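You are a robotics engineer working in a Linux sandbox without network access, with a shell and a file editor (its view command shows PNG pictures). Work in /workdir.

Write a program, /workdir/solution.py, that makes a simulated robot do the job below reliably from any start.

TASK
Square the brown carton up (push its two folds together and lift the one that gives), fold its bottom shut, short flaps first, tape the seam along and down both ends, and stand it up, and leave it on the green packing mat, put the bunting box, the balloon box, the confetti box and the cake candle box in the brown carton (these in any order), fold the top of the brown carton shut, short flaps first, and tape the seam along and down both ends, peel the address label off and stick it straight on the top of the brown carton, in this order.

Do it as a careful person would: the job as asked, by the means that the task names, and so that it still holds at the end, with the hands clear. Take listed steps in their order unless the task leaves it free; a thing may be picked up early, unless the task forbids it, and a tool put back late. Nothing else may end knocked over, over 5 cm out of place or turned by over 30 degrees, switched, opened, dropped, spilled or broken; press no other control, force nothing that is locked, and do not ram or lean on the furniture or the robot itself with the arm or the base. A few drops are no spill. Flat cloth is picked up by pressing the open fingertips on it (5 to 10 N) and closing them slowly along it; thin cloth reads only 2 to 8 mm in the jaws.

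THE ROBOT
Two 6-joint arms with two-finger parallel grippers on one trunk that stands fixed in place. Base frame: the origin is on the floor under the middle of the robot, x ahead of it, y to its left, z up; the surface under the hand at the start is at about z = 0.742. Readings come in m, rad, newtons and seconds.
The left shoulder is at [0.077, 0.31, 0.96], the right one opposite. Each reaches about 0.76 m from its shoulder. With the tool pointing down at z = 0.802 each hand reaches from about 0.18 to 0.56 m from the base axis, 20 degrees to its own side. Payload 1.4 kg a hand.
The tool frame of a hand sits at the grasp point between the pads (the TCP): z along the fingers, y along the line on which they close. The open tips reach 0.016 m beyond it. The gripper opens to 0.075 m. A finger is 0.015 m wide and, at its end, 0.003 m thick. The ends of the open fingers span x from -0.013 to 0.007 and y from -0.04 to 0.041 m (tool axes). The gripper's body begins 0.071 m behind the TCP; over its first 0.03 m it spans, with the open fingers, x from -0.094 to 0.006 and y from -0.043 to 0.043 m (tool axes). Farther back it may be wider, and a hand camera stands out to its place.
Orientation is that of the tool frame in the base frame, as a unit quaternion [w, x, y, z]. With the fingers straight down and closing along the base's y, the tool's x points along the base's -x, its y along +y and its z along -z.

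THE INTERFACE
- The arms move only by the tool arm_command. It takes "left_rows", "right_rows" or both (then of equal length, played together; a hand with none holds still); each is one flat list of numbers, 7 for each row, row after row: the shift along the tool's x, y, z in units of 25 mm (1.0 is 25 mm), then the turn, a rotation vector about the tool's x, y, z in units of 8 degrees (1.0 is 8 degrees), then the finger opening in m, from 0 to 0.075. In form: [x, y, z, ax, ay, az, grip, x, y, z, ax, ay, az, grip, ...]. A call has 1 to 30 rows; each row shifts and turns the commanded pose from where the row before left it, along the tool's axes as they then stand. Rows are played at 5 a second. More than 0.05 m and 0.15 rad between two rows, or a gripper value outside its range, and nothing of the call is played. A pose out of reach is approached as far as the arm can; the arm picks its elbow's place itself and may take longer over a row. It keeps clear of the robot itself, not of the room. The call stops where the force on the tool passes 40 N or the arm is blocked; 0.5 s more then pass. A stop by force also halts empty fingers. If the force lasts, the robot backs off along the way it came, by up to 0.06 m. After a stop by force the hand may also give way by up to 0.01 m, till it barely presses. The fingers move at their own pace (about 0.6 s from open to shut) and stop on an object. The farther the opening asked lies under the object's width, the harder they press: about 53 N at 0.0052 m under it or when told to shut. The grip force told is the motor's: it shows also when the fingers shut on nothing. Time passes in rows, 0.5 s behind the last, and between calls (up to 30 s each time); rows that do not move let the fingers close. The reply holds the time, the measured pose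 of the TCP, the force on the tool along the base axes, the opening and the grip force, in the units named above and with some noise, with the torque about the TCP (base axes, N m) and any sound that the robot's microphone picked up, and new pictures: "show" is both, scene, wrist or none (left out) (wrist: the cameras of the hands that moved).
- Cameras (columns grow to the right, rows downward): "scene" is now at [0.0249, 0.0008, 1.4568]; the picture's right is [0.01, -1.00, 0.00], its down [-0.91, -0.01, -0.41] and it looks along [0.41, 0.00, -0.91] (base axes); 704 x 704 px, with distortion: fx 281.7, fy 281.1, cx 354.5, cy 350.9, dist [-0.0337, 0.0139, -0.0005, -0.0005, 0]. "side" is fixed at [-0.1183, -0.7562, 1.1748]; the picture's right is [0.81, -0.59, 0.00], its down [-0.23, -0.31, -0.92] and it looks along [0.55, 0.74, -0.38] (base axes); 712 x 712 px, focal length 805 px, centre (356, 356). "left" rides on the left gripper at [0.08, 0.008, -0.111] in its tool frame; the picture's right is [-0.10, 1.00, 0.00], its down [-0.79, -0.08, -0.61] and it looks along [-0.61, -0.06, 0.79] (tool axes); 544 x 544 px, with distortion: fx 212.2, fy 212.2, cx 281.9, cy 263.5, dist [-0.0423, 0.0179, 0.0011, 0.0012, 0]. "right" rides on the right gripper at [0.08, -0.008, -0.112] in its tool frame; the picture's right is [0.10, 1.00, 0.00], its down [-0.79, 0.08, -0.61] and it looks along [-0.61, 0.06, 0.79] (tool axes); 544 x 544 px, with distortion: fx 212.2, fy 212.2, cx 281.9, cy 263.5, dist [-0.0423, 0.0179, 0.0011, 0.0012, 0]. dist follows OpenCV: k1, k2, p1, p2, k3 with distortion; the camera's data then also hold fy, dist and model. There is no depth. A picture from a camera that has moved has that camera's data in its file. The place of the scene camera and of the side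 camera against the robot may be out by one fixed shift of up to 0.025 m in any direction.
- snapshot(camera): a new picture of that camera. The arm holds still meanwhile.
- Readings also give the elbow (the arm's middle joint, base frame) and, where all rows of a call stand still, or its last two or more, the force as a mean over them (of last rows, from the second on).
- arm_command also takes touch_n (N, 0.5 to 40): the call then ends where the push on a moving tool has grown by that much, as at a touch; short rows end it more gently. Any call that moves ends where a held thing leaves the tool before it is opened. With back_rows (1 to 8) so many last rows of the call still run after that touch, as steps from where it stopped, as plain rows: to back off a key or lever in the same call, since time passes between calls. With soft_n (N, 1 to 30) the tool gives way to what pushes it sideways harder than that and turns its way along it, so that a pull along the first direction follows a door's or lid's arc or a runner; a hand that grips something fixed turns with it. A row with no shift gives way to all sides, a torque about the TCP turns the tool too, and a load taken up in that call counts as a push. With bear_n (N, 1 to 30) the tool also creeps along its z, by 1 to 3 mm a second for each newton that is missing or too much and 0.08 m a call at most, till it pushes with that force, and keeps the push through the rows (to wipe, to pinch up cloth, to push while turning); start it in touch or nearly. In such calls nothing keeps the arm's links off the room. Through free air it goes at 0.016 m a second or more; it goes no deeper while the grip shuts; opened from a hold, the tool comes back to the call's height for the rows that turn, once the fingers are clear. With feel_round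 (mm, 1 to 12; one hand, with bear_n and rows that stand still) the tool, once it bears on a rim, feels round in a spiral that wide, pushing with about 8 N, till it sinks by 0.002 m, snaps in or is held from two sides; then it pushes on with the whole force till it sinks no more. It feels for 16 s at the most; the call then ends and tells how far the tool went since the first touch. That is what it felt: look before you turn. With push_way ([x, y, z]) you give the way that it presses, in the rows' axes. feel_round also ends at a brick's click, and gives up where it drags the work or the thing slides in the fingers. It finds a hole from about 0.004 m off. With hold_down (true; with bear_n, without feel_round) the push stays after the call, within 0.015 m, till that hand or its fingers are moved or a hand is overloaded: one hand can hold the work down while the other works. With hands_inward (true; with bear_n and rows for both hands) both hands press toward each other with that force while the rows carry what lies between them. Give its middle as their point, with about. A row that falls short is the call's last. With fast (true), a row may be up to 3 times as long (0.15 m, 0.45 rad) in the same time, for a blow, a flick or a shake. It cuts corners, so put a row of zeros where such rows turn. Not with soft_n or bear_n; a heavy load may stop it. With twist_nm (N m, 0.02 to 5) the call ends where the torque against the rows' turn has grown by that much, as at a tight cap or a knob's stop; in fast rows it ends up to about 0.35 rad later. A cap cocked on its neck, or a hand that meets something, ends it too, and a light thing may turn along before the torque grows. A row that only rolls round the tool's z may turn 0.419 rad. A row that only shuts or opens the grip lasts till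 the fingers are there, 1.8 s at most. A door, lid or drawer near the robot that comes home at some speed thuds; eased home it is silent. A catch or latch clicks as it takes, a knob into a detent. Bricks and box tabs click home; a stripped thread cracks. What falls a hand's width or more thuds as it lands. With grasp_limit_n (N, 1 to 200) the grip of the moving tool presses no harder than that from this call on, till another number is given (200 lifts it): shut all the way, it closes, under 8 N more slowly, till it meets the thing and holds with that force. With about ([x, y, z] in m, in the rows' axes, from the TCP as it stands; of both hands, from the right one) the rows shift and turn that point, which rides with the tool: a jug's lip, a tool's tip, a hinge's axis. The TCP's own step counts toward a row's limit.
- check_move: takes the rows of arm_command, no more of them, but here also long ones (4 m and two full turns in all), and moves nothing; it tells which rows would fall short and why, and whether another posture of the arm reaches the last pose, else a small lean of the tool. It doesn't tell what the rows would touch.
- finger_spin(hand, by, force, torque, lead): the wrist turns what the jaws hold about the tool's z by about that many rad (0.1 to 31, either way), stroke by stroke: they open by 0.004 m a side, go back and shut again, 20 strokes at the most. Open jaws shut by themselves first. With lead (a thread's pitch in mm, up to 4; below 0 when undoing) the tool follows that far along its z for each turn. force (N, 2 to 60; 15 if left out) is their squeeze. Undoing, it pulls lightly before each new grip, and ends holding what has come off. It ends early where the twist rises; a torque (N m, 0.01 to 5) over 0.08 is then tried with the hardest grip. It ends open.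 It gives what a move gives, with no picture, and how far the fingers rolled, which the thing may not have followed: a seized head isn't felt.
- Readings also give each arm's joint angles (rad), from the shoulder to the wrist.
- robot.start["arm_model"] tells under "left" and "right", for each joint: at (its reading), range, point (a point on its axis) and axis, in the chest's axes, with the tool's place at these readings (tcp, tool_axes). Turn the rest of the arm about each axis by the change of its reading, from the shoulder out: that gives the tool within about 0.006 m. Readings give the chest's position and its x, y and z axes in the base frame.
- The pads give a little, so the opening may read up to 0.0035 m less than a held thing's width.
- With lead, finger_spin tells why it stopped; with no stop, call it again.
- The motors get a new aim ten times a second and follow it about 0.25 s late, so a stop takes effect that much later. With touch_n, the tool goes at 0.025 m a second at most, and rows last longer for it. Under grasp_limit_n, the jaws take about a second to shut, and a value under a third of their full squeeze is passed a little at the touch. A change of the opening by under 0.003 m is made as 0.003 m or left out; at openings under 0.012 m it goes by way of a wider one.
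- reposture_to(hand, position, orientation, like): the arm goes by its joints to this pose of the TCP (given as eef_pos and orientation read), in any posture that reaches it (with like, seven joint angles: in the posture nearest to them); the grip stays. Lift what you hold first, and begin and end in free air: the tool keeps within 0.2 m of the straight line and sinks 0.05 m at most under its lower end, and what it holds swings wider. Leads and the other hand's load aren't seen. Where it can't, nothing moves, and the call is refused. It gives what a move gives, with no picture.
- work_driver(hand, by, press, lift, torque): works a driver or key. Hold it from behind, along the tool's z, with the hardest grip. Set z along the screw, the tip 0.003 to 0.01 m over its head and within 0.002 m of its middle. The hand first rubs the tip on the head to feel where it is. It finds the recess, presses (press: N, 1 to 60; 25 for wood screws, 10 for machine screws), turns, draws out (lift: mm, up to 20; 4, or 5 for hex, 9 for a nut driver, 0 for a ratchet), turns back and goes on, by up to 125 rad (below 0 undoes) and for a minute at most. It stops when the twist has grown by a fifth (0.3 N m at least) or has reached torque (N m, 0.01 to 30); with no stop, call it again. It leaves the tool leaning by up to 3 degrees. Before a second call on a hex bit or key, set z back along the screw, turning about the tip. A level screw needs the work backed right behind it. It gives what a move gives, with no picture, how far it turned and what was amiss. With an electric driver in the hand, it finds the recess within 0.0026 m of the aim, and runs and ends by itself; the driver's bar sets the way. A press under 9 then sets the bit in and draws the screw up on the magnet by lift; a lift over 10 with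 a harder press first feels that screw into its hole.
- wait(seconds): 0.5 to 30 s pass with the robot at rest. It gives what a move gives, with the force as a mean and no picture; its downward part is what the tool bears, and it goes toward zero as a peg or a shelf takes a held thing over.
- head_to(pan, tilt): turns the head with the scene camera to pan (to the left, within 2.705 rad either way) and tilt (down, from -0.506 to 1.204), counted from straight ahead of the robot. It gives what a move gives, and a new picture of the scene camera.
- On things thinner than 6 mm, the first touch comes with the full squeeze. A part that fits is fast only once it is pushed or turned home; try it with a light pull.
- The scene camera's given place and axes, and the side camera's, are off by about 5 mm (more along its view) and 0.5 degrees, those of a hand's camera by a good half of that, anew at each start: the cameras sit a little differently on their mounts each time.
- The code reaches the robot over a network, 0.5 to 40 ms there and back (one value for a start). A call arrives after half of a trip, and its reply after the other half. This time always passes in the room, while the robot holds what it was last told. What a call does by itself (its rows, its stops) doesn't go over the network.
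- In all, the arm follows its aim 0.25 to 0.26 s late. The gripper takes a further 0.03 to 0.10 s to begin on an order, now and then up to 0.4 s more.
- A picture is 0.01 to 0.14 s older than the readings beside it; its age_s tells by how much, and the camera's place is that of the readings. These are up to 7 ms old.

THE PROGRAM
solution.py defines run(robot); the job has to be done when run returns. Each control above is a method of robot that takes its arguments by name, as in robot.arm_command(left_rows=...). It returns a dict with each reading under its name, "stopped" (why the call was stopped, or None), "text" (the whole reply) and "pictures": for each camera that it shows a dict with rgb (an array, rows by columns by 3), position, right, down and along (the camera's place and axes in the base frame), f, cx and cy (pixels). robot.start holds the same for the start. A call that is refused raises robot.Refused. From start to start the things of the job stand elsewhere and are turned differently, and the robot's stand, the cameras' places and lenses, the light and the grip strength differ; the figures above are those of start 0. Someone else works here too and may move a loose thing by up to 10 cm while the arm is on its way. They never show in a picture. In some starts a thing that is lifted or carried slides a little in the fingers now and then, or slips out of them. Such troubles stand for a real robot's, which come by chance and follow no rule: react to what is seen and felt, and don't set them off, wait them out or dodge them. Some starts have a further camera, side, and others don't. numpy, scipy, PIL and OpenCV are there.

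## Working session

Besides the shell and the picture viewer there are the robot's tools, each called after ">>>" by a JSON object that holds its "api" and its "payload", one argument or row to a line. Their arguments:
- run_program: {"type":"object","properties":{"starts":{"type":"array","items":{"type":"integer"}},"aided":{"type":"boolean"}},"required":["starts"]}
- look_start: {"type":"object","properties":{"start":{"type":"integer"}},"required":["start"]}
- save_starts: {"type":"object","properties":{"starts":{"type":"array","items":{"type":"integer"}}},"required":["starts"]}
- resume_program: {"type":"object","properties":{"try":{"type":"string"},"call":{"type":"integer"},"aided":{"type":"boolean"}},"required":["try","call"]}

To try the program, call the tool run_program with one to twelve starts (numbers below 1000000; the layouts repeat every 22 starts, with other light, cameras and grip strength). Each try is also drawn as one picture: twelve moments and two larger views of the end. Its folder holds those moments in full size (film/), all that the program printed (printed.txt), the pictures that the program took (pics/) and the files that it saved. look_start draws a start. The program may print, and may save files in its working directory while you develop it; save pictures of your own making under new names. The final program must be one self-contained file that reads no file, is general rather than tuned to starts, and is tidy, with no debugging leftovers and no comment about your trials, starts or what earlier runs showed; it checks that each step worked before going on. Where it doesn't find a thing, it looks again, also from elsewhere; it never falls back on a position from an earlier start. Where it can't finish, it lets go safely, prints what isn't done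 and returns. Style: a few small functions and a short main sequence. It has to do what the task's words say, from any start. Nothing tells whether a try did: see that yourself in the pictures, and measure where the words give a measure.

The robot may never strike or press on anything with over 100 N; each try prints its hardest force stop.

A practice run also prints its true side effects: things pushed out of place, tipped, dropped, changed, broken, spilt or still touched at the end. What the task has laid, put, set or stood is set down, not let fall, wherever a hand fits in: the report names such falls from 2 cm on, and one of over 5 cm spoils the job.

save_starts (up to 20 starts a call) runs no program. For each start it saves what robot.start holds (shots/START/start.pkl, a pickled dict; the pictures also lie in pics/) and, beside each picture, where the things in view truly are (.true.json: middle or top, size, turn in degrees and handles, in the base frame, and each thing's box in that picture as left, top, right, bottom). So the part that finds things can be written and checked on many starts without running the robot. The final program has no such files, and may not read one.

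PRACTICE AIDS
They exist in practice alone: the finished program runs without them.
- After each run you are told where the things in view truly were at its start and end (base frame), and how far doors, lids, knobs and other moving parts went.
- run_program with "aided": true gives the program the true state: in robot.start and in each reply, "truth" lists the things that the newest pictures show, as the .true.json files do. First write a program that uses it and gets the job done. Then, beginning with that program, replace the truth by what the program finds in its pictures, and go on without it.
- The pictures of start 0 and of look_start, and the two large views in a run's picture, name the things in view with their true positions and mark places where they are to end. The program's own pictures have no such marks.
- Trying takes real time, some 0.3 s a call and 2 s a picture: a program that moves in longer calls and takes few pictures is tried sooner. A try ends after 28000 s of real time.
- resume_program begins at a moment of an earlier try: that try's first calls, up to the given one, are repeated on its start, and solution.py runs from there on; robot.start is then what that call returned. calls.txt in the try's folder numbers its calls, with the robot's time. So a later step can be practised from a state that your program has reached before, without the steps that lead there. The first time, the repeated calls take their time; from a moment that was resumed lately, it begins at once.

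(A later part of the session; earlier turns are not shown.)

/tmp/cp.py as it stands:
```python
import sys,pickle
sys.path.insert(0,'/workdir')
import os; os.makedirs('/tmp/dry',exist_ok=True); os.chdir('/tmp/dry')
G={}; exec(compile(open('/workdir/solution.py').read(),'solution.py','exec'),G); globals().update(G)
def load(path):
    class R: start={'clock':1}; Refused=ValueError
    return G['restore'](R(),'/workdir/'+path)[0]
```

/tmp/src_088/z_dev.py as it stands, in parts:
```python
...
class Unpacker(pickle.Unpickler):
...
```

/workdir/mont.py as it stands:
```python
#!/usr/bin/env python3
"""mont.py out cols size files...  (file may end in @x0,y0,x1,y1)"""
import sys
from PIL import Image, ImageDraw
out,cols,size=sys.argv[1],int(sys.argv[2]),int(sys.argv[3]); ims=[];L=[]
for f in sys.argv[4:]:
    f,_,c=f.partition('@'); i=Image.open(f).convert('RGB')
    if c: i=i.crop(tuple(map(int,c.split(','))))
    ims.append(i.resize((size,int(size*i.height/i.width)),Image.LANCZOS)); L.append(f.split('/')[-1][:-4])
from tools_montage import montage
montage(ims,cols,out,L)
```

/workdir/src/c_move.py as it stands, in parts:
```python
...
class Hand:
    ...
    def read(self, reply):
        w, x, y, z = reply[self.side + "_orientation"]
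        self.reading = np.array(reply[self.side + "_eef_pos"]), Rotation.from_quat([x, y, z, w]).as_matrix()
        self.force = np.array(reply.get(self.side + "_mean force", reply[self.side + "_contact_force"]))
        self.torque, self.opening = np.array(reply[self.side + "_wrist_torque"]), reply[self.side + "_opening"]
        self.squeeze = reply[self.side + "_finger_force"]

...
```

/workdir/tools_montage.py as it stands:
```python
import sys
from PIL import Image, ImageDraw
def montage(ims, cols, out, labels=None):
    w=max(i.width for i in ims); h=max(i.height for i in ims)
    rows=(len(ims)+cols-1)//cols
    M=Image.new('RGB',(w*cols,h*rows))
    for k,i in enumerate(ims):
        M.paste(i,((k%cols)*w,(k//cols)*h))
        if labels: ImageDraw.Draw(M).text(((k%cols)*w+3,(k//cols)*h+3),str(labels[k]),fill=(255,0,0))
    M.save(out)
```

```bash
cd /workdir; for s in 24 27; do sed -n '/> put_label/,$p' runs/090_start$s/log.txt | cut -c1-150 | head -24; grep -n "put_label\|peel\|stick" runs/090_start$s/trace.txt | cut -c1-130 | head -24; ls runs/090_start$s/pics | grep png | tail -32 | tr '\n' ' '; done
```

```text
> put_label
   label 0.020 [30. 16.] [-0.533  0.846  0.   ]  | J6@9 0.024
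[650] peeled L [0.643 0.299 0.962] [ 0.  0. -1.] R [ 0.2   -0.5    0.989] [-0. -0. -0.] C [0.541, -0.029, 0.794] y-75.0 t90 bT=90 fB=90 fT=90 lB=90 lT
[655] laid L [ 0.415 -0.008  0.861] [ 1. -1.  2.] R [ 0.2   -0.5    0.989] [-0.  0. -0.] C [0.541, -0.029, 0.794] y-75.0 t90 bB=90 bT=90 fB=90 fT=90 l
[661] away L [0.404 0.037 0.885] [ 1. -1. -1.] R [ 0.436 -0.086  0.863] [ 0. -1.  8.] C [0.541, -0.029, 0.794] y-75.0 t90 bB=90 bT=90 fB=90 fT=90 lB=9
   choose left 0.002 [ 0.579 -0.579 -0.574] [-0.406  0.406 -0.819] other@1 0.002
[670] C [0.541, -0.029, 0.794] y-75.0 t90
     guess d [ 1 -1  0] yaw -0.0 skew 0.0 flaps [] | fit d [ 1 -1  0] yaw -0.0 skew 0.0 flaps [] misfit 0.003
== cp 39 call 670
   label share 0.00
   label share 0.00
PRINT the label doesn't show: looking again
!! trouble the label doesn't show ['label']
[673] C [0.541, -0.029, 0.794] y-75.0 t90
     guess d [ 1 -1  0] yaw -0.0 skew 0.0 flaps [] | fit d [ 1 -1  0] yaw -0.0 skew 0.0 flaps [] misfit 0.004
== cp 40 call 673
   label share 0.00
   label share 0.00
PRINT the label doesn't show: looking again
!! trouble the label doesn't show ['label']
[676] C [0.541, -0.029, 0.794] y-75.0 t90
     guess d [ 1 -1  0] yaw 0.0 skew 0.0 flaps [] | fit d [ 1 -1  0] yaw -0.0 skew 0.0 flaps [] misfit 0.004
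== cp 41 call 676
   label share 0.00
641:641 1400s put_label/peel/travel rows18 | L tip [604 276 835] f [-2  0  1] o 0.0300 
642:642 1400s put_label/peel/settle rows2 | L tip [604 276 835] f [-2  1  0] o 0.0300 
643:643 1401s put_label/peel/settle rows2 | L tip [606 275 837] f [0 0 1] o 0.0300 
644:644 1402s put_label/peel/settle rows2 | L tip [604 275 835] f [0 0 0] o 0.0300 
645:645 1403s put_label/peel/settle rows2 | L tip [605 276 835] f [-1  0  0] o 0.0300 
646:646 1405s label/put_label/peel rows5 | L tip [633 294 816] f [-1  0  1] o 0.0300 
647:647 1406s put_label/peel/grip rows2 | L tip [637 295 826] f [-2 -1  4] o 0.0000 
648:648 1410s label/put_label/peel rows17 | L tip [655 306 954] f [ 0  0 -1] o 0.0000 
649:649 0s put_label/peel/tell snapshot side 
650:650 0s put_label/peel/tell snapshot scene 
651:651 1414s put_label/stick/travel rows17 | L tip [426 -43 939] f [0 0 1] o 0.0000 
652:652 1415s put_label/stick/settle rows2 | L tip [425 -44 939] f [0 0 1] o 0.0000 
653:653 1419s label/put_label/stick rows17 | L tip [419 -23 857] f [ 1 -1  2] o 0.0000 
654:654 0s put_label/stick/tell snapshot side 
655:655 0s put_label/stick/tell snapshot scene 
656:656 1424s put_label/stick/travel rows18 | R tip [433 -75 875] f [2 1 0] o 0.0498 
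657:657 1428s label/put_label/stick rows17 | R tip [434 -76 851] f [ 0 -1  9] o 0.0496 
658:658 1429s put_label/stick/grip rows2 | L tip [420 -23 859] f [-2  2  4] o 0.0118 
659:659 1431s label/put_label/stick rows9 | L tip [408  22 881] f [ 1 -1 -1] o 0.0120 
660:660 0s put_label/stick/tell snapshot side 
661:661 0s put_label/stick/tell snapshot scene 
662:662 1435s stick/hold_down/travel rows17 | L tip [477  42 890] f [-1  1  0] o 0.0000 
663:663 1438s put_label/stick/hold_down rows13 | L tip [469  44 840] f [ 1  0 21] o 0.0000 
664:664 1445s label/put_label/stick rows30 | R tip [428 -56 858] f [2 1 0] o 0.0158 
670_side.png 671_scene.png 672_scene.png 681_side.png 682_scene.png 686_side.png 687_scene.png 692_side.png 693_scene.png 701_scene.png 702_side.png 703_scene.png 704_scene.png 705_side.png 706_scene.png 707_scene.png 708_side.png 709_scene.png 710_scene.png 711_side.png 712_scene.png 713_scene.png 714_side.png 715_scene.png 716_scene.png 717_side.png 718_scene.png 719_scene.png 720_side.png 721_scene.png 722_scene.png 723_side.png > put_label
   label 0.020 [30. 25.] [ 0.065 -0.998  0.   ]  | 
[578] peeled L [0.603 0.301 0.966] [-0. -0. -1.] R [ 0.201 -0.503  0.991] [-0. -0.  1.] C [0.545, -0.027, 0.794] y-75.0 t90 bT=90 fB=90 fT=90 lT=90 lw
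[584] laid L [ 0.414 -0.006  0.86 ] [-0.  0.  1.] R [ 0.201 -0.503  0.991] [ 0. -0. -0.] C [0.545, -0.027, 0.794] y-75.0 t90 bB=90 bT=90 fB=90 fT=90 l
[590] away L [0.403 0.036 0.889] [ 0. -1. -1.] R [ 0.431 -0.085  0.862] [-2. -2.  9.] C [0.546, -0.031, 0.794] y-75.0 t90 bB=90 bT=90 fB=90 fT=90 lT=9
   choose left 0.002 [ 0.579 -0.579 -0.574] [-0.406  0.406 -0.819] other@1 0.002
[599] C [0.546, -0.031, 0.794] y-75.0 t90
     guess d [-1  4  0] yaw -0.3 skew 0.0 flaps [] | fit d [ 0 -1  0] yaw 0.0 skew 0.0 flaps [] misfit 0.002
== cp 33 call 599
   label share 0.00
   label share 0.96
> put_label
   label 0.020 [30. 25.] [ 0.065 -0.998  0.   ]  | 
[609] peeled L [0.604 0.303 0.965] [-1.  1. -1.] R [ 0.201 -0.5    0.989] [ 0. -0.  0.] C [0.546, -0.031, 0.794] y-75.0 t90 bT=90 fB=90 fT=90 lT=90 lw
[616] laid L [ 0.415 -0.012  0.866] [0. 0. 2.] R [ 0.201 -0.5    0.989] [ 1. -1.  0.] C [0.546, -0.031, 0.794] y-75.0 t90 bB=90 bT=90 fB=90 fT=90 lT=9
[622] away L [0.404 0.031 0.891] [ 1. -1. -1.] R [ 0.433 -0.091  0.863] [ 1. -0.  9.] C [0.546, -0.031, 0.794] y-75.0 t90 bB=90 bT=90 fB=90 fT=90 lT=9
   choose left 0.003 [ 0.579 -0.579 -0.574] [-0.406  0.406 -0.819] other@1 0.003
[631] C [0.546, -0.031, 0.794] y-75.0 t90
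     guess d [ 0 -1  0] yaw -0.0 skew 0.0 flaps [] | fit d [ 0 -1  0] yaw 0.0 skew 0.0 flaps [] misfit 0.002
== cp 34 call 631
   label share 0.00
   label share 0.00
PRINT the label doesn't show: looking again
!! trouble the label doesn't show ['label']
570:570 1133s put_label/peel/travel rows15 | L tip [558 301 833] f [0 0 0] o 0.0301 
571:571 1134s put_label/peel/settle rows2 | L tip [558 301 833] f [0 0 1] o 0.0301 
572:572 1135s put_label/peel/settle rows2 | L tip [558 300 834] f [0 1 0] o 0.0301 
573:573 1136s put_label/peel/settle rows2 | L tip [558 299 836] f [ 1  1 -1] o 0.0301 
574:574 1138s label/put_label/peel rows5 | L tip [592 300 819] f [-1  0  0] o 0.0301 
575:575 1139s put_label/peel/grip rows2 | L tip [593 300 818] f [-1  0  1] o 0.0000 
576:576 1143s label/put_label/peel rows17 | L tip [616 302 958] f [ 0  0 -1] o 0.0000 
577:577 0s put_label/peel/tell snapshot side 
578:578 0s put_label/peel/tell snapshot scene 
579:579 1146s put_label/stick/travel rows13 | L tip [425 -51 954] f [-2  0  1] o 0.0000 
580:580 1147s put_label/stick/settle rows2 | L tip [425 -51 954] f [-1  0  0] o 0.0000 
581:581 1148s put_label/stick/settle rows2 | L tip [427 -52 950] f [0 1 1] o 0.0000 
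582:582 1152s label/put_label/stick rows17 | L tip [418 -20 853] f [0 0 1] o 0.0000 
583:583 0s put_label/stick/tell snapshot side 
584:584 0s put_label/stick/tell snapshot scene 
585:585 1157s put_label/stick/travel rows19 | R tip [430 -76 878] f [-1  0  0] o 0.0498 
586:586 1161s label/put_label/stick rows19 | R tip [429 -75 850] f [-1 -2  8] o 0.0498 
587:587 1162s put_label/stick/grip rows2 | L tip [418 -21 855] f [ 0 -1  2] o 0.0118 
588:588 1165s label/put_label/stick rows9 | L tip [407  22 883] f [ 0 -1 -1] o 0.0120 
589:589 0s put_label/stick/tell snapshot side 
590:590 0s put_label/stick/tell snapshot scene 
591:591 1168s stick/hold_down/travel rows13 | L tip [475  49 889] f [-2  0  0] o 0.0000 
592:592 1171s put_label/stick/hold_down rows13 | L tip [470  46 841] f [ 0  1 20] o 0.0000 
593:593 1178s label/put_label/stick rows30 | R tip [427 -64 859] f [1 0 0] o 0.0158 
617_scene.png 622_side.png 623_scene.png 631_scene.png 632_side.png 633_scene.png 641_side.png 642_scene.png 648_side.png 649_scene.png 654_side.png 655_scene.png 663_scene.png 664_side.png 665_scene.png 666_scene.png 667_side.png 668_scene.png 669_scene.png 670_side.png 671_scene.png 672_scene.png 673_side.png 674_scene.png 675_scene.png 676_side.png 677_scene.png 678_scene.png 679_side.png 680_scene.png 681_scene.png 682_side.png 
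```

```bash
cd /workdir; P=runs/090_start24/pics; Q=runs/090_start27/pics; ls $Q | grep png | tail -38 | head -7 | tr '\n' ' '; ./mont.py /tmp/m.png 4 360 $P/681_side.png@200,130,560,490 $P/686_side.png@200,130,560,490 $P/692_side.png@200,130,560,490 $P/702_side.png@200,130,560,490 $Q/641_side.png@200,130,560,490 $Q/648_side.png@200,130,560,490 $Q/654_side.png@200,130,560,490 runs/090_start23/pics/099_right.png
```

```text
600_side.png 601_scene.png 602_scene.png 610_side.png 611_scene.png 616_side.png 617_scene.png 
```

View /tmp/m.png

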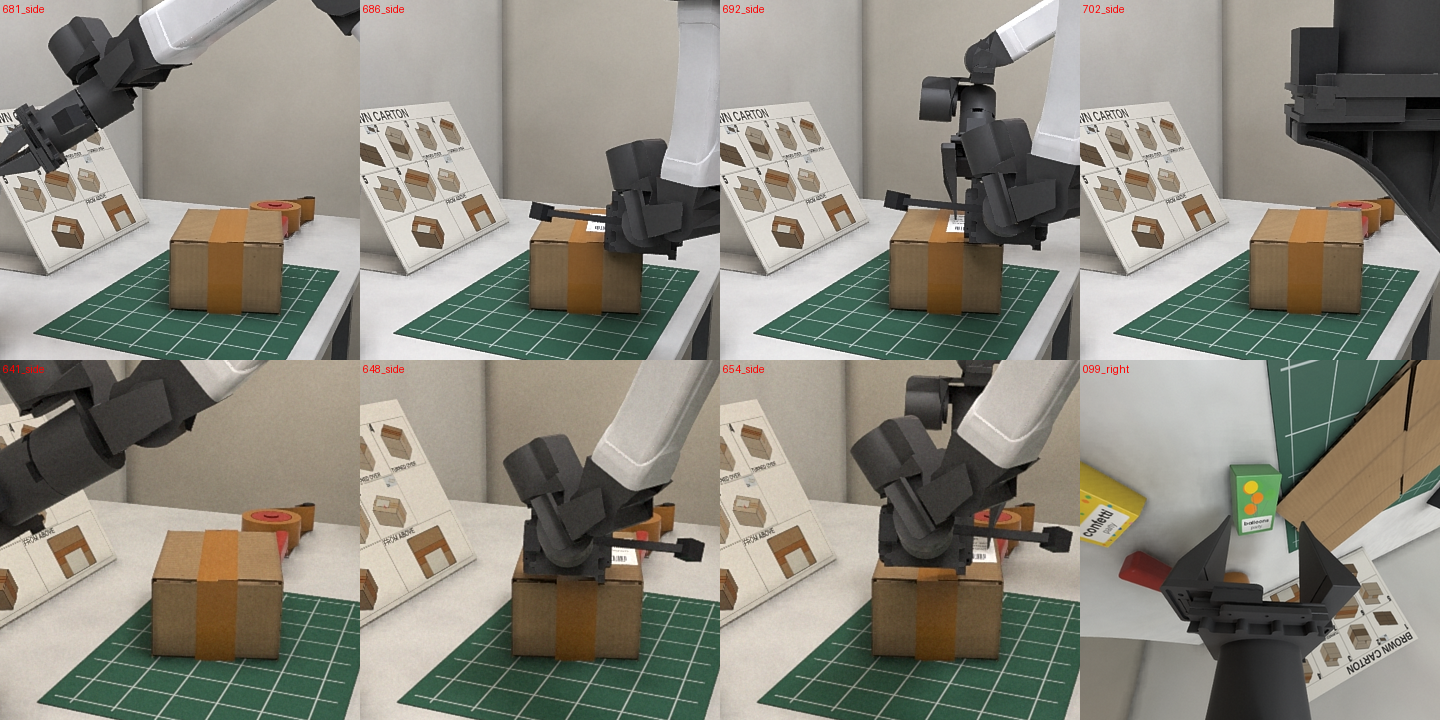

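```bash
cd /workdir; python3 - <<'E'
exec(open('/tmp/cp.py').read())
import glob
for st in (24,27,22):
    f=sorted(glob.glob(f'/workdir/runs/090_start{st}/cp_*'))[-1]
    d=Unpacker(open(f,'rb')).load(); _print(st,d['truth'].get('address label'))
E
for s in 24 27 22 40; do ls runs/090_start$s/pics | grep scene.png | tr '\n' ' ' | awk '{for(i=NF-22;i<=NF;i++)printf "%s ",substr($i,1,3); print ""}'; grep "stick/tell snapshot scene" runs/090_start$s/trace.txt | cut -d' ' -f1 | tr '\n' ' '; echo; done; ls /workdir/*.md 2>/dev/null; grep -il "label" /workdir/e*.py | head -20
```

```text
24 {'name': 'address label', 'centre': [0.459, -0.172, 0.795], 'size': [0.076, 0.114, 0.0], 'yaw': -162.0, 'tilt': 82, 'foot_top_z': [0.739, 0.852]}
27 {'name': 'address label', 'centre': [0.472, -0.172, 0.795], 'size': [0.076, 0.114, 0.0], 'yaw': -161.0, 'tilt': 84, 'foot_top_z': [0.738, 0.852]}
22 {'name': 'address label', 'centre': [0.432, -0.066, 0.847], 'size': [0.076, 0.114, 0.0], 'yaw': -162.0, 'tilt': 0, 'foot_top_z': [0.847, 0.847]}
642 649 669 671 672 682 687 693 701 703 704 706 707 709 710 712 713 715 716 718 719 721 722 
655 661 
601 602 611 617 623 631 633 642 649 655 663 665 666 668 669 671 672 674 675 677 678 680 681 
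584 590 616 622 
492 495 503 509 518 521 531 535 542 549 553 568 578 585 606 608 609 617 623 629 637 639 657 
594 600 
472 475 482 488 497 500 510 514 521 528 532 545 555 562 581 583 584 593 600 606 614 616 632 
568 574 
/workdir/e10.py
/workdir/e34.py
/workdir/e35.py
/workdir/e41.py
/workdir/e43.py
```

```bash
cd /workdir; R=runs/090_start; B=270,230,450,410; ./mont.py /tmp/m.png 4 340 ${R}24/pics/687_scene.png@$B ${R}27/pics/649_scene.png@$B ${R}22/pics/623_scene.png@$B ${R}40/pics/600_scene.png@$B  ${R}24/pics/693_scene.png@$B ${R}27/pics/655_scene.png@$B ${R}22/pics/629_scene.png@$B ${R}40/pics/606_scene.png@$B ${R}24/pics/701_scene.png@$B ${R}27/pics/663_scene.png@$B ${R}22/pics/637_scene.png@$B ${R}40/pics/614_scene.png@$B; cat e35.py | head -50
```

```text
NAMES=('address label','brown carton')
def experiment(robot):
    rig,st=restore(robot,'/workdir/runs/066_start7/cp_peeled.pkl'); L,R=rig.hands; c=st['c']; m=rig.mat
    L.hold(np.array([(x,-0.04,0.1,0.01) for x in (-0.038,0.038)]+[(0,0.04,0.1,0.01)]))
    stick(rig,c,90); L.hold()
    park(rig,R,c); park(rig,L,c); tell(rig,'end',('side','scene'),NAMES); say(c.top,c.seam)
    checkpoint(rig,'labelled',c=c)
```

View /tmp/m.png

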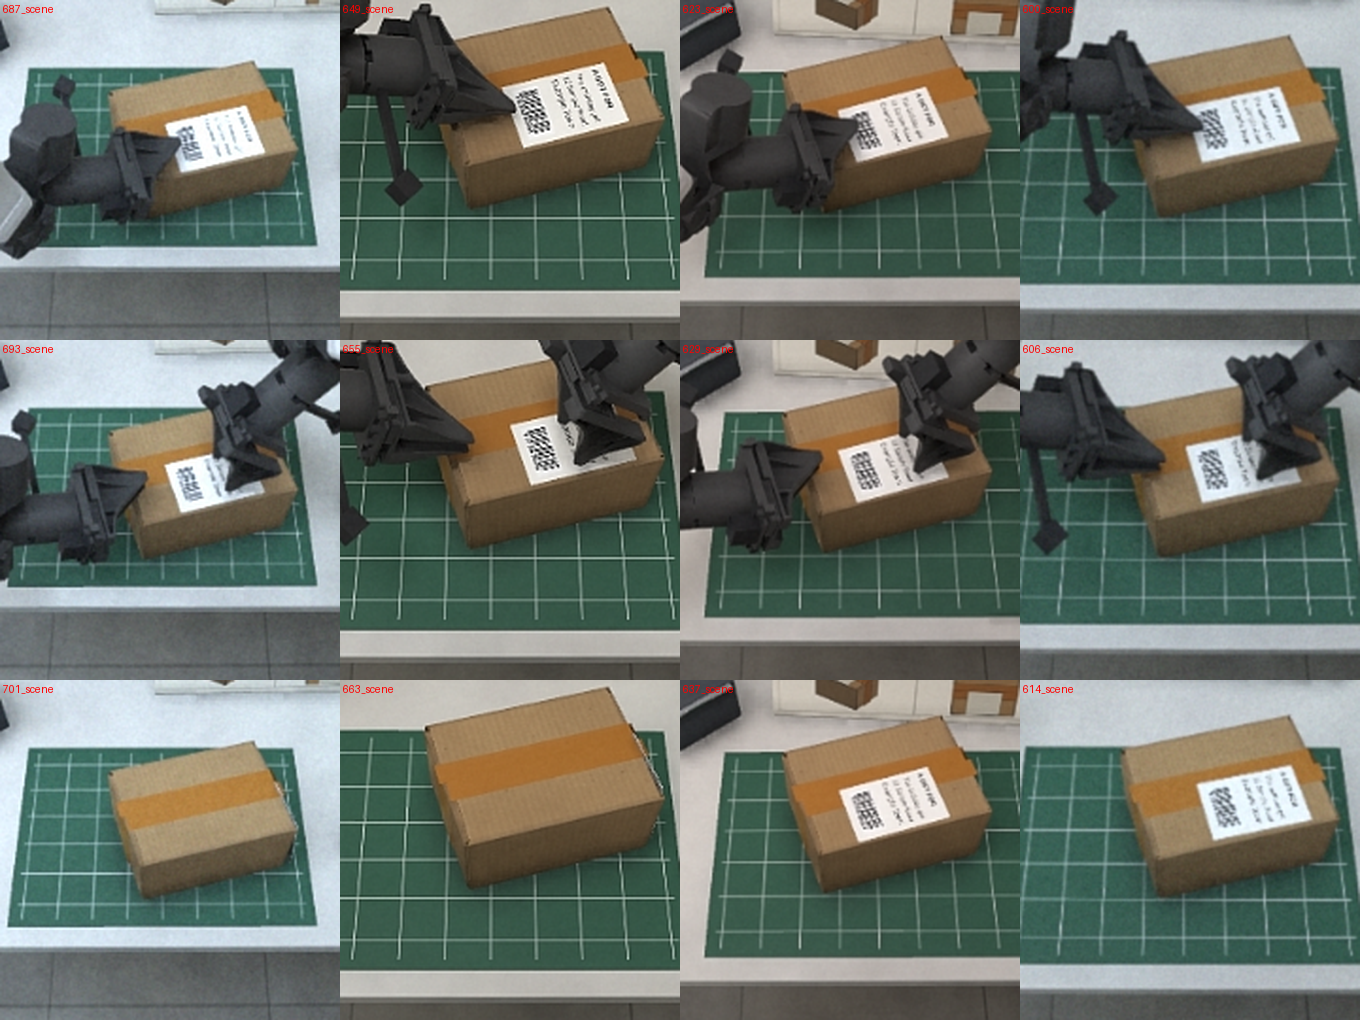

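```bash
cd /workdir && ls && wc -l src/*.py && cat cfg.py && cat src/l_label.py
```

```text
D7.pkl
LAY.pkl
__pycache__
a1.py
a2.py
b1.py
build.sh
cfg.py
dev.py
dg.sh
dry.py
e1.py
e10.py
e11.py
e12.py
e13.py
e14.py
e15.py
e16.py
e17.py
e18.py
e19.py
e2.py
e20.py
e21.py
e22.py
e23.py
e24.py
e25.py
e26.py
e27.py
e28.py
e29.py
e3.py
e30.py
e31.py
e32.py
e33.py
e34.py
e35.py
e4.py
e40.py
e41.py
e42.py
e43.py
e5.py
e6.py
e7.py
e8.py
e9.py
ed.py
g1.py
k1.py
k10.py
k11.py
k12.py
k13.py
k14.py
k15.py
k16.py
k17.py
k18.py
k19.py
k2.py
k20.py
k21.py
k22.py
k23.py
k24.py
k25.py
k3.py
k30.py
k4.py
k5.py
k6.py
k7.py
k8.py
k9.py
kin.py
last.sh
lay.py
lg.sh
lib.py
lib0.py
m.png
mont.py
p1.py
pics
runs
scan.py
shots
solution.py
src
start0
t1.py
t2.py
tgrid.py
tools_montage.py
top.py
tr.sh
v
vd.py
vis0.py
   165 src/a_geom.py
   125 src/b_cam.py
   241 src/c_move.py
   174 src/d_plan.py
    95 src/e_carton.py
   225 src/f_see.py
   192 src/f_watch.py
    70 src/g_handle.py
   145 src/h_square.py
   163 src/i_flaps.py
   145 src/j_gun.py
   123 src/k_boxes.py
    82 src/l_label.py
   189 src/m_job.py
   165 src/z_dev.py
  2299 total
RESUME=[]


# ---------------------------------------------------------------- the label

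TAB, FREE = 0.013, 0.078
LABEL_BALLS = np.array([(x, y, 0.1, 0.01) for x in (-0.03, 0.03) for y in (-0.04, 0.04)])


def laying(carton, pitch, camera):
    """The path that brings the pinched label down along the seam, its free end first, and then draws the fingers out."""
    s = carton.seam
    R, end = lean(bearing(-s) / DEG, pitch, camera), label_spot(carton).p - s * LABEL[0] / 2
    way = [tips(end + FREE * (s * np.cos(a) + Z * np.sin(a)) - R[:, 2] * (LABEL[0] - TAB - FREE), R)
           for a in np.linspace(pitch + 30, 0, 7) * DEG]
    return [raised(way[0], 0.03), *way, (way[-1][0] + 0.03 * s, R, 0.012), (way[-1][0] + 0.045 * s + 0.03 * Z, R, 0.012)]


def peeling(label, pitch, camera):
    """The path that pinches the end of the label that stands out from the feeder, and draws the label up and off."""
    onward = label.R[:, 0]
    tab = label.p - onward * (LABEL[0] / 2 - TAB)
    pinch = tips(tab, lean(bearing(onward) / DEG, pitch, camera), 0.03)
    step = onward * (1 - np.cos((pitch + 10) * DEG)) + Z * np.sin((pitch + 10) * DEG)
    return [backed(pinch, 0.04), pinch, tips(tab + 0.1 * step, pinch[1]), tips(tab + 0.1 * step + 0.08 * Z, pinch[1])]


def peel(rig, label, path, blocks):
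    hand = rig.left
    rig.travel(hand, path[0], [*blocks, label])
    rig.settle({hand: path[0]})
    rig.move({hand: path[1:2]}, speed=0.05, rest=1)
    rig.grip(hand, 0.0, grasp_limit_n=200)
    rig.move({hand: path[2:]}, speed=0.05, rest=1)
    tell(rig, 'peeled')  # DEV
    hand.hold(LABEL_BALLS)


def stick(rig, carton, lay):
    """Lay the held label down along the path, let go of it under the other hand's fingers, and rub it down."""
    left, right = rig.hands
    s, blocks, middle = carton.seam, carton.blocks(), label_spot(carton).p

    def rub(along, opening, force=5, height=0.003):
        return pushing(tips(middle + along * s + height * Z, R, opening), -force * Z)

    def wipe(start, end, opening):
        return [rub(start, opening, 0, 0.013), rub(start, opening, 0), rub(start, opening), rub(end, opening), rub(end, opening, 0, 0.013)]

    rig.travel(left, lay[0], blocks)
    rig.settle({left: lay[0]})
    left.hold()
    rig.move({left: lay[1:-2]}, speed=0.04, rest=1)
    tell(rig, 'laid')  # DEV
    R = choose(right, [[tips(middle + along * s + 0.003 * Z, lean(bearing(s) / DEG - turn, pitch), 0.05) for along in (-0.015, -0.053, 0.053)]
                       for turn in (0, 20) for pitch in (50, 60, 40)], list(rig.things.values()), [*bodies(left, lay[-3:-1]), left.body(parked(left))],
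               enough=0.012)[0][1]
    rig.travel(right, rub(-0.015, 0.05, 0, 0.03)[:3], blocks)
    rig.move({right: wipe(-0.015, -0.053, 0.05) + [rub(-0.015, 0.05, 0, 0.013), rub(-0.015, 0.05, 0), rub(-0.015, 0.05)]}, speed=0.05, rest=1)
    rig.grip(left, 0.012)
    rig.move({left: lay[-2:]}, speed=0.04)
    tell(rig, 'away')  # DEV
    wipes = [rub(-0.015, 0.05, 0, 0.013), *wipe(0.053, -0.053, 0.05), *wipe(0.053, -0.053, 0.016), rub(-0.053, 0.016, 0, 0.04)]
    release = hold_down(rig, carton, [along * s + 0.04 * cross(s, Z) for along in (0.09, 0.08)], wipes)
    rig.move({right: wipes}, speed=0.05)
    rig.move({left: release}, speed=0.1)
    return carton


def put_label(rig, carton, label):
    hand, things, ways = rig.left, list(rig.things.values()), []
    around = [thing for name, thing in rig.things.items() if name != "feeder"] + carton.blocks()
    for camera in (-90, 90):
        with contextlib.suppress(Failed):
            take = choose(hand, [peeling(label, pitch, camera) for pitch in (30, 22, 15, 8)], around, enough=0.015)
            lay = choose(hand, [laying(carton, pitch, camera) for pitch in (25, 30, 20, 16)], things, enough=0.015)
            ways.append((min(margin(hand, take, around), margin(hand, lay, things), 0.015) - 0.01 * take[0][1][2, 2], take, lay))
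    if not ways:
        raise Failed("the label can't be reached")
    _, take, lay = max(ways, key=lambda way: way[0])
    say('   label', '%.3f' % _, np.arcsin([-take[0][1][2, 2], -lay[0][1][2, 2]]) / DEG, take[0][1][:, 0], why(hand, take, around), '|', why(hand, lay, things))  # DEV
    peel(rig, label, take, carton.blocks())
    return stick(rig, carton, lay)
```

```bash
cd /workdir && cat src/m_job.py && cat src/g_handle.py
```

```text
# ---------------------------------------------------------------- the job
# Each stage looks at the carton as last seen, does the one step that is due and returns the carton as it should then be.
# When nothing is left to do, it returns None.

def gun_rest(rig):
    """Where the gun lies between its uses, so that the right hand can take it for taping."""
    return lying_gun(V(np.clip(rig.mat[0] - 0.025, 0.47, 0.53), min(-0.38, rig.mat[1] - 0.33), TABLE_TOP + 0.025), -85 * DEG)


def gun_at(rig, goal, within, turn):
    gun = thing(rig, "gun")
    return np.linalg.norm(gun.p - goal.p) < within and abs(wrap(bearing(gun.R[:, 0]) - bearing(goal.R[:, 0]))) < turn


def thing(rig, name):
    views = other_views(rig)
    while name not in rig.things:
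        view = next(views, None)
        if view is None:
            raise Failed(f"the {name} doesn't show")
        follow_things(rig, view)
    return rig.things[name]


def hand_for(rig, name):
    return rig.left if thing(rig, name).p[1] > rig.mat[1] else rig.right


def make_room(rig, carton):
    """Move the boxes out of the way of the carton and the gun."""
    low, high = min(rig.mat[1] - 0.31, -0.26), max(rig.mat[1] + 0.25, 0.24)
    reserved = [Block(V(0.5, (low + high) / 2, TABLE_TOP), np.eye(3), V(0.4, (high - low) / 2, 0.04)), gun_rest(rig)]
    if rig.troubled:
        gun = thing(rig, "gun")
        reserved.append(Block(gun.p + gun.R @ (HANDLE - 0.025 * X), gun.R, V(0.045, 0.032, 0.03)))
    for name in sorted(set(BOXES) - set(rig.stowed), key=lambda name: -abs(thing(rig, name).p[1])):
        if not lies_well(rig, hand_for(rig, name), name, rig.things[name], reserved):
            return set_aside(rig, carton, hand_for(rig, name), name, reserved)
    return None


def square_up(rig, carton):
    if carton.skew > 68 * DEG:
        return None
    if carton.flaps["back", BOTTOM] > (-26 if rig.troubled and carton.skew < 20 * DEG else -15) * DEG:
        return raise_flap(rig, carton)
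    y, angle = (0.075, 88 * DEG) if carton.skew < 23 * DEG else (-0.02, 143 * DEG)
    goal = carton.but(p=V(np.clip(rig.mat[0] - 0.04, 0.48, 0.52), rig.mat[1] + y, carton.p[2]), R=LYING)
    if carton.like(goal, 0.012, 4 * DEG):
        return fold_walls(rig, carton, angle)
    turn = rotvec(LYING @ carton.R.T)
    return shift(rig, carton, goal if np.linalg.norm(turn) < 55 * DEG else goal.placed(goal.middle, rot(turn / 2) @ carton.R))


def closing_place(rig, carton, end):
    """The carton standing with this end up, where both hands and the gun reach all round it."""
    if end == BOTTOM:
        x = np.clip(rig.mat[0] - 0.11, 0.465, 0.475)
        middle = V(x, -0.055 - (x - 0.465), MAT_TOP + TALL / 2 + FLAP)
    else:
        x = np.clip(rig.mat[0] - 0.052, 0.46, 0.495)
        middle = V(x, np.clip(rig.mat[1] - 0.092, -0.05, 0.008 - 1.3 * max(x - 0.47, 0)), MAT_TOP + (TALL + BOARD) / 2)
    R = standing(105 * DEG, BOTTOM) if end == BOTTOM else rot(15 * DEG * Z) @ rot(np.pi * Y) @ standing(90 * DEG, BOTTOM)
    return carton.but(skew=90 * DEG).placed(middle, R).but(skew=carton.skew)


def splayed(carton):
    return max(carton.flaps[name, carton.upper] for name in (carton.near, carton.far)) < -4 * DEG


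def seal(rig, carton, end):
    """Shut the long flaps and run one more strip over them."""
    carton = fold_long(rig, carton)
    park(rig, rig.right, carton)
    rig.strips[end], rig.whole_strip = rig.strips[end] + 1, False
    return tape(rig, see(rig, carton, carton), AIMS[(rig.strips[end] - 1) % len(AIMS)])


def close(rig, carton, end):
    """Fold this end shut, short flaps first, and tape it."""
    if carton.shut(end) and (rig.whole_strip or rig.strips[end] >= len(AIMS)) and shows_tape(head_view(rig), carton):
        return None
    if rig.troubled and (moved := make_room(rig, carton)):
        return moved
    if not gun_at(rig, gun_rest(rig), 0.02, 8 * DEG):
        return move_gun(rig, carton, gun_rest(rig))
    goal = closing_place(rig, carton, end)
    if abs(carton.R[2, 1]) < 0.5:
        return upend(rig, carton, goal)
    if carton.shut(end):
        if not carton.like(goal, 0.018):
            return carry(rig, carton, goal)
        return seal(rig, carton.folded(carton.near, 45 * DEG).folded(carton.far, 45 * DEG), end)
    if rig.troubled and carton.flaps[carton.facing(carton.seam), end] < 15 * DEG and not splayed(carton):
        return spread(rig, carton)
    if not carton.like(goal, 0.007 if rig.troubled else 0.018):
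        return slide(rig, carton, goal)
    for name, least, fold in ((carton.facing(-carton.seam), 50, fold_right), (carton.facing(carton.seam), 50, fold_left), (carton.near, 25, tuck)):
        if carton.flaps[name, end] < least * DEG:
            return fold(rig, carton)
    return seal(rig, carton, end)


def loading_place(rig, carton):
    return carton.placed(V(np.clip(rig.mat[0] - 0.07, 0.445, 0.472), 0, MAT_TOP + (TALL + BOARD) / 2), rot(np.pi * Y) @ standing(90 * DEG, BOTTOM))


def stand_up(rig, carton):
    if carton.R[2, 1] > 0.5:
        return None
    if carton.R[2, 1] > -0.5:
        return upend(rig, carton, loading_place(rig, carton))
    middle = V(*closing_place(rig, carton, BOTTOM).middle[:2] + (0.042, 0.03), MAT_TOP + WIDE / 2 + BOARD)
    return lay_over(rig, carton, carton.placed(middle, rot(np.pi / 2 * Y) @ standing(90 * DEG, BOTTOM)))


def fill(rig, carton):
    """Each hand lays its two boxes in the carton's other half, the first in the far row."""
    waiting = [name for name in BOXES if name not in rig.stowed]
    if not waiting:
        return None
    if not carton.like(loading_place(rig, carton), 0.007 if rig.troubled else 0.015, 5 * DEG):
        return slide(rig, carton, loading_place(rig, carton))
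    if not rig.stowed and not splayed(carton):
        return spread(rig, carton)
    hand = hand_for(rig, waiting[0])
    if rig.troubled and (moved := make_room(rig, carton)):
        return moved
    return stow(rig, carton, hand, waiting[0], 1 if len(waiting) % 2 == 0 else -1)


def label(rig, carton):
    if not carton.like(closing_place(rig, carton, TOP), 0.02, 8 * DEG):
        return carry(rig, carton, closing_place(rig, carton, TOP))
    view, waiting = head_view(rig), label_on(thing(rig, "feeder"))
    if shows_label(view, label_spot(carton)):
        return None
    if not shows_label(view, waiting):
        raise Failed("the label doesn't show")
    return put_label(rig, carton, waiting)


def put_gun_back(rig, carton):
    return None if gun_at(rig, rig.gun_home, 0.02, 10 * DEG) else move_gun(rig, carton, rig.gun_home)


STAGES = {"making room": (make_room, 12),
          "squaring the carton up": (square_up, 18),
          "closing and taping its bottom": (lambda rig, carton: close(rig, carton, BOTTOM), 26),
          "standing it up on the mat": (stand_up, 8),
          "putting the boxes in": (fill, 20),
          "closing and taping its top": (lambda rig, carton: close(rig, carton, TOP), 24),
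          "sticking the label on": (label, 8),
          "putting the gun back": (put_gun_back, 6)}


def work(rig, stage, steps):
    """Do the stage step by step, looking after each what has come of it."""
    for _ in range(steps):
        step_log(rig, stage)  # DEV
        before = rig.carton
        try:
            expected, rig.troubled = stage(rig, before), False
        except Failed as trouble:
            print(f"{trouble}: looking again")
            say('!! trouble', trouble, [f.name for f in traceback.extract_tb(trouble.__traceback__)][1:])  # DEV
            expected, rig.troubled = rig.carton, True
            withdraw(rig, expected)
        if expected is None:
            return
        for hand in rig.hands:
            park(rig, hand, expected)
        see(rig, expected, before)
    raise Failed("too many tries")


def run(robot):
    rig, undone = Rig(robot), list(STAGES)
    try:
        survey(rig)
        while undone:
            work(rig, *STAGES[undone[0]])
            del undone[0]
    except Failed as trouble:
        print(f"Stopped, because {trouble}. Not done: {'; '.join(undone)}.")
        if rig.carton:
            withdraw(rig, rig.carton)


# ---------------------------------------------------------------- handling the carton by a flap

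def turning(carton, goal, angle, height):
    """The steps by which the carton is lifted, turned by angle about its length and set down like goal."""
    rest = rotvec(goal.R @ (rot(carton.seam * angle) @ carton.R).T)
    last = min(height, goal.middle[2] + 0.025)
    return [carton, *[carton.placed(V(*(carton.middle + (goal.middle - carton.middle) * t)[:2], np.interp(t, (0.7, 1), (height, last))),
                                    rot(rest * t) @ rot(carton.seam * angle * t) @ carton.R)
                      for t in np.linspace(0, 1, int(abs(angle) / 0.39) + 4)], goal]


def take_flap(rig, steps, name, end, hands, grips, dip=0.0):
    """Pinch a long flap so that the hand can go through the steps; grips offers where along it, how far out and how slanting.

    With dip, the hand comes turned ahead by that much about the crease."""
    first, flaps = steps[0], [step.flap(name, end) for step in steps]
    crease, out, inward = first.on_flap(name, end)

    def ways(hand):
        for (along, radius, swing), side in product(grips(hand), (1, -1)):
            z = -out * np.cos(swing * DEG) - hand.s * first.seam * np.sin(swing * DEG)
            p, R = crease + out * radius + first.seam * along, frame(z, cross(inward, z) * side)
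            poses = [(flap.p + flap.R @ flaps[0].R.T @ (p - flaps[0].p), flap.R @ flaps[0].R.T @ R, 0.0) for flap in flaps]
            poses[0], opening = (p, rot(cross(inward, out) * dip) @ R, 0.0), min(0.03 + 0.04 * dip, OPEN)
            yield [backed(poses[0], 0.05, opening), backed(poses[0], 0, opening), *poses, backed(poses[-1], 0.045, 0.03)]

    hand, path = choose_hand(rig, ways, list(rig.things.values()), hands)
    park(rig, rig.other(hand), first)
    rig.travel(hand, path[0], first.blocks())
    confirm(rig, first)
    rig.move({hand: path[1:2]}, speed=0.1)
    if not 0.001 < rig.grip(hand, 0.0, grasp_limit_n=35) < 0.0055:
        raise Failed("the fingers missed the flap")
    return hand, path[2:]


def lead(rig, hand, path):
    """Go through the path with the pinched flap, and let go."""
    rig.move({hand: path[:-1]}, speed=0.08, turn=0.4, rest=1)
    rig.grip(hand, 0.03)
    rig.move({hand: path[-1:]}, speed=0.1)


def take_near_flap(rig, steps, hands):
    """Pinch the near flap from above, or from its end where it leans in."""
    carton = steps[0]
    ends = (70, 85) if carton.flaps[carton.near, carton.upper] > 12 * DEG else ()
    return take_flap(rig, steps, carton.near, carton.upper, hands,
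                     lambda hand: [(hand.s * 0.05, 0.058, swing) for swing in (45, 35, 55)]
                     + [(hand.s * (LONG / 2 - 0.02), 0.056, swing) for swing in ends])


def slide(rig, carton, goal):
    """Draw the standing carton to goal by its near flap."""
    lead(rig, *take_near_flap(rig, turning(carton, goal, 0, carton.middle[2] + 0.003), rig.hands))
    return goal


def hold_down(rig, carton, spots, poses):
    """Press the left fingertips on the shut carton, at one of these spots from its top's middle, clear of the right hand in these poses.

    Returns the path by which to let go."""
    presses = [tips(carton.top + spot + 0.003 * Z, lean(yaw, pitch)) for spot, pitch, yaw in product(spots, (45, 55, 35), (-30, -15, -45))]
    above, press, firmly = choose(rig.left, [[raised(press, 0.04), press, pushing(press, -18 * Z)] for press in presses], (),
                                  [np.vstack(bodies(rig.right, poses))])
    rig.travel(rig.left, above, carton.blocks())
    rig.move({rig.left: [press, firmly]}, speed=0.06, rest=1)
    return [press, above]
```

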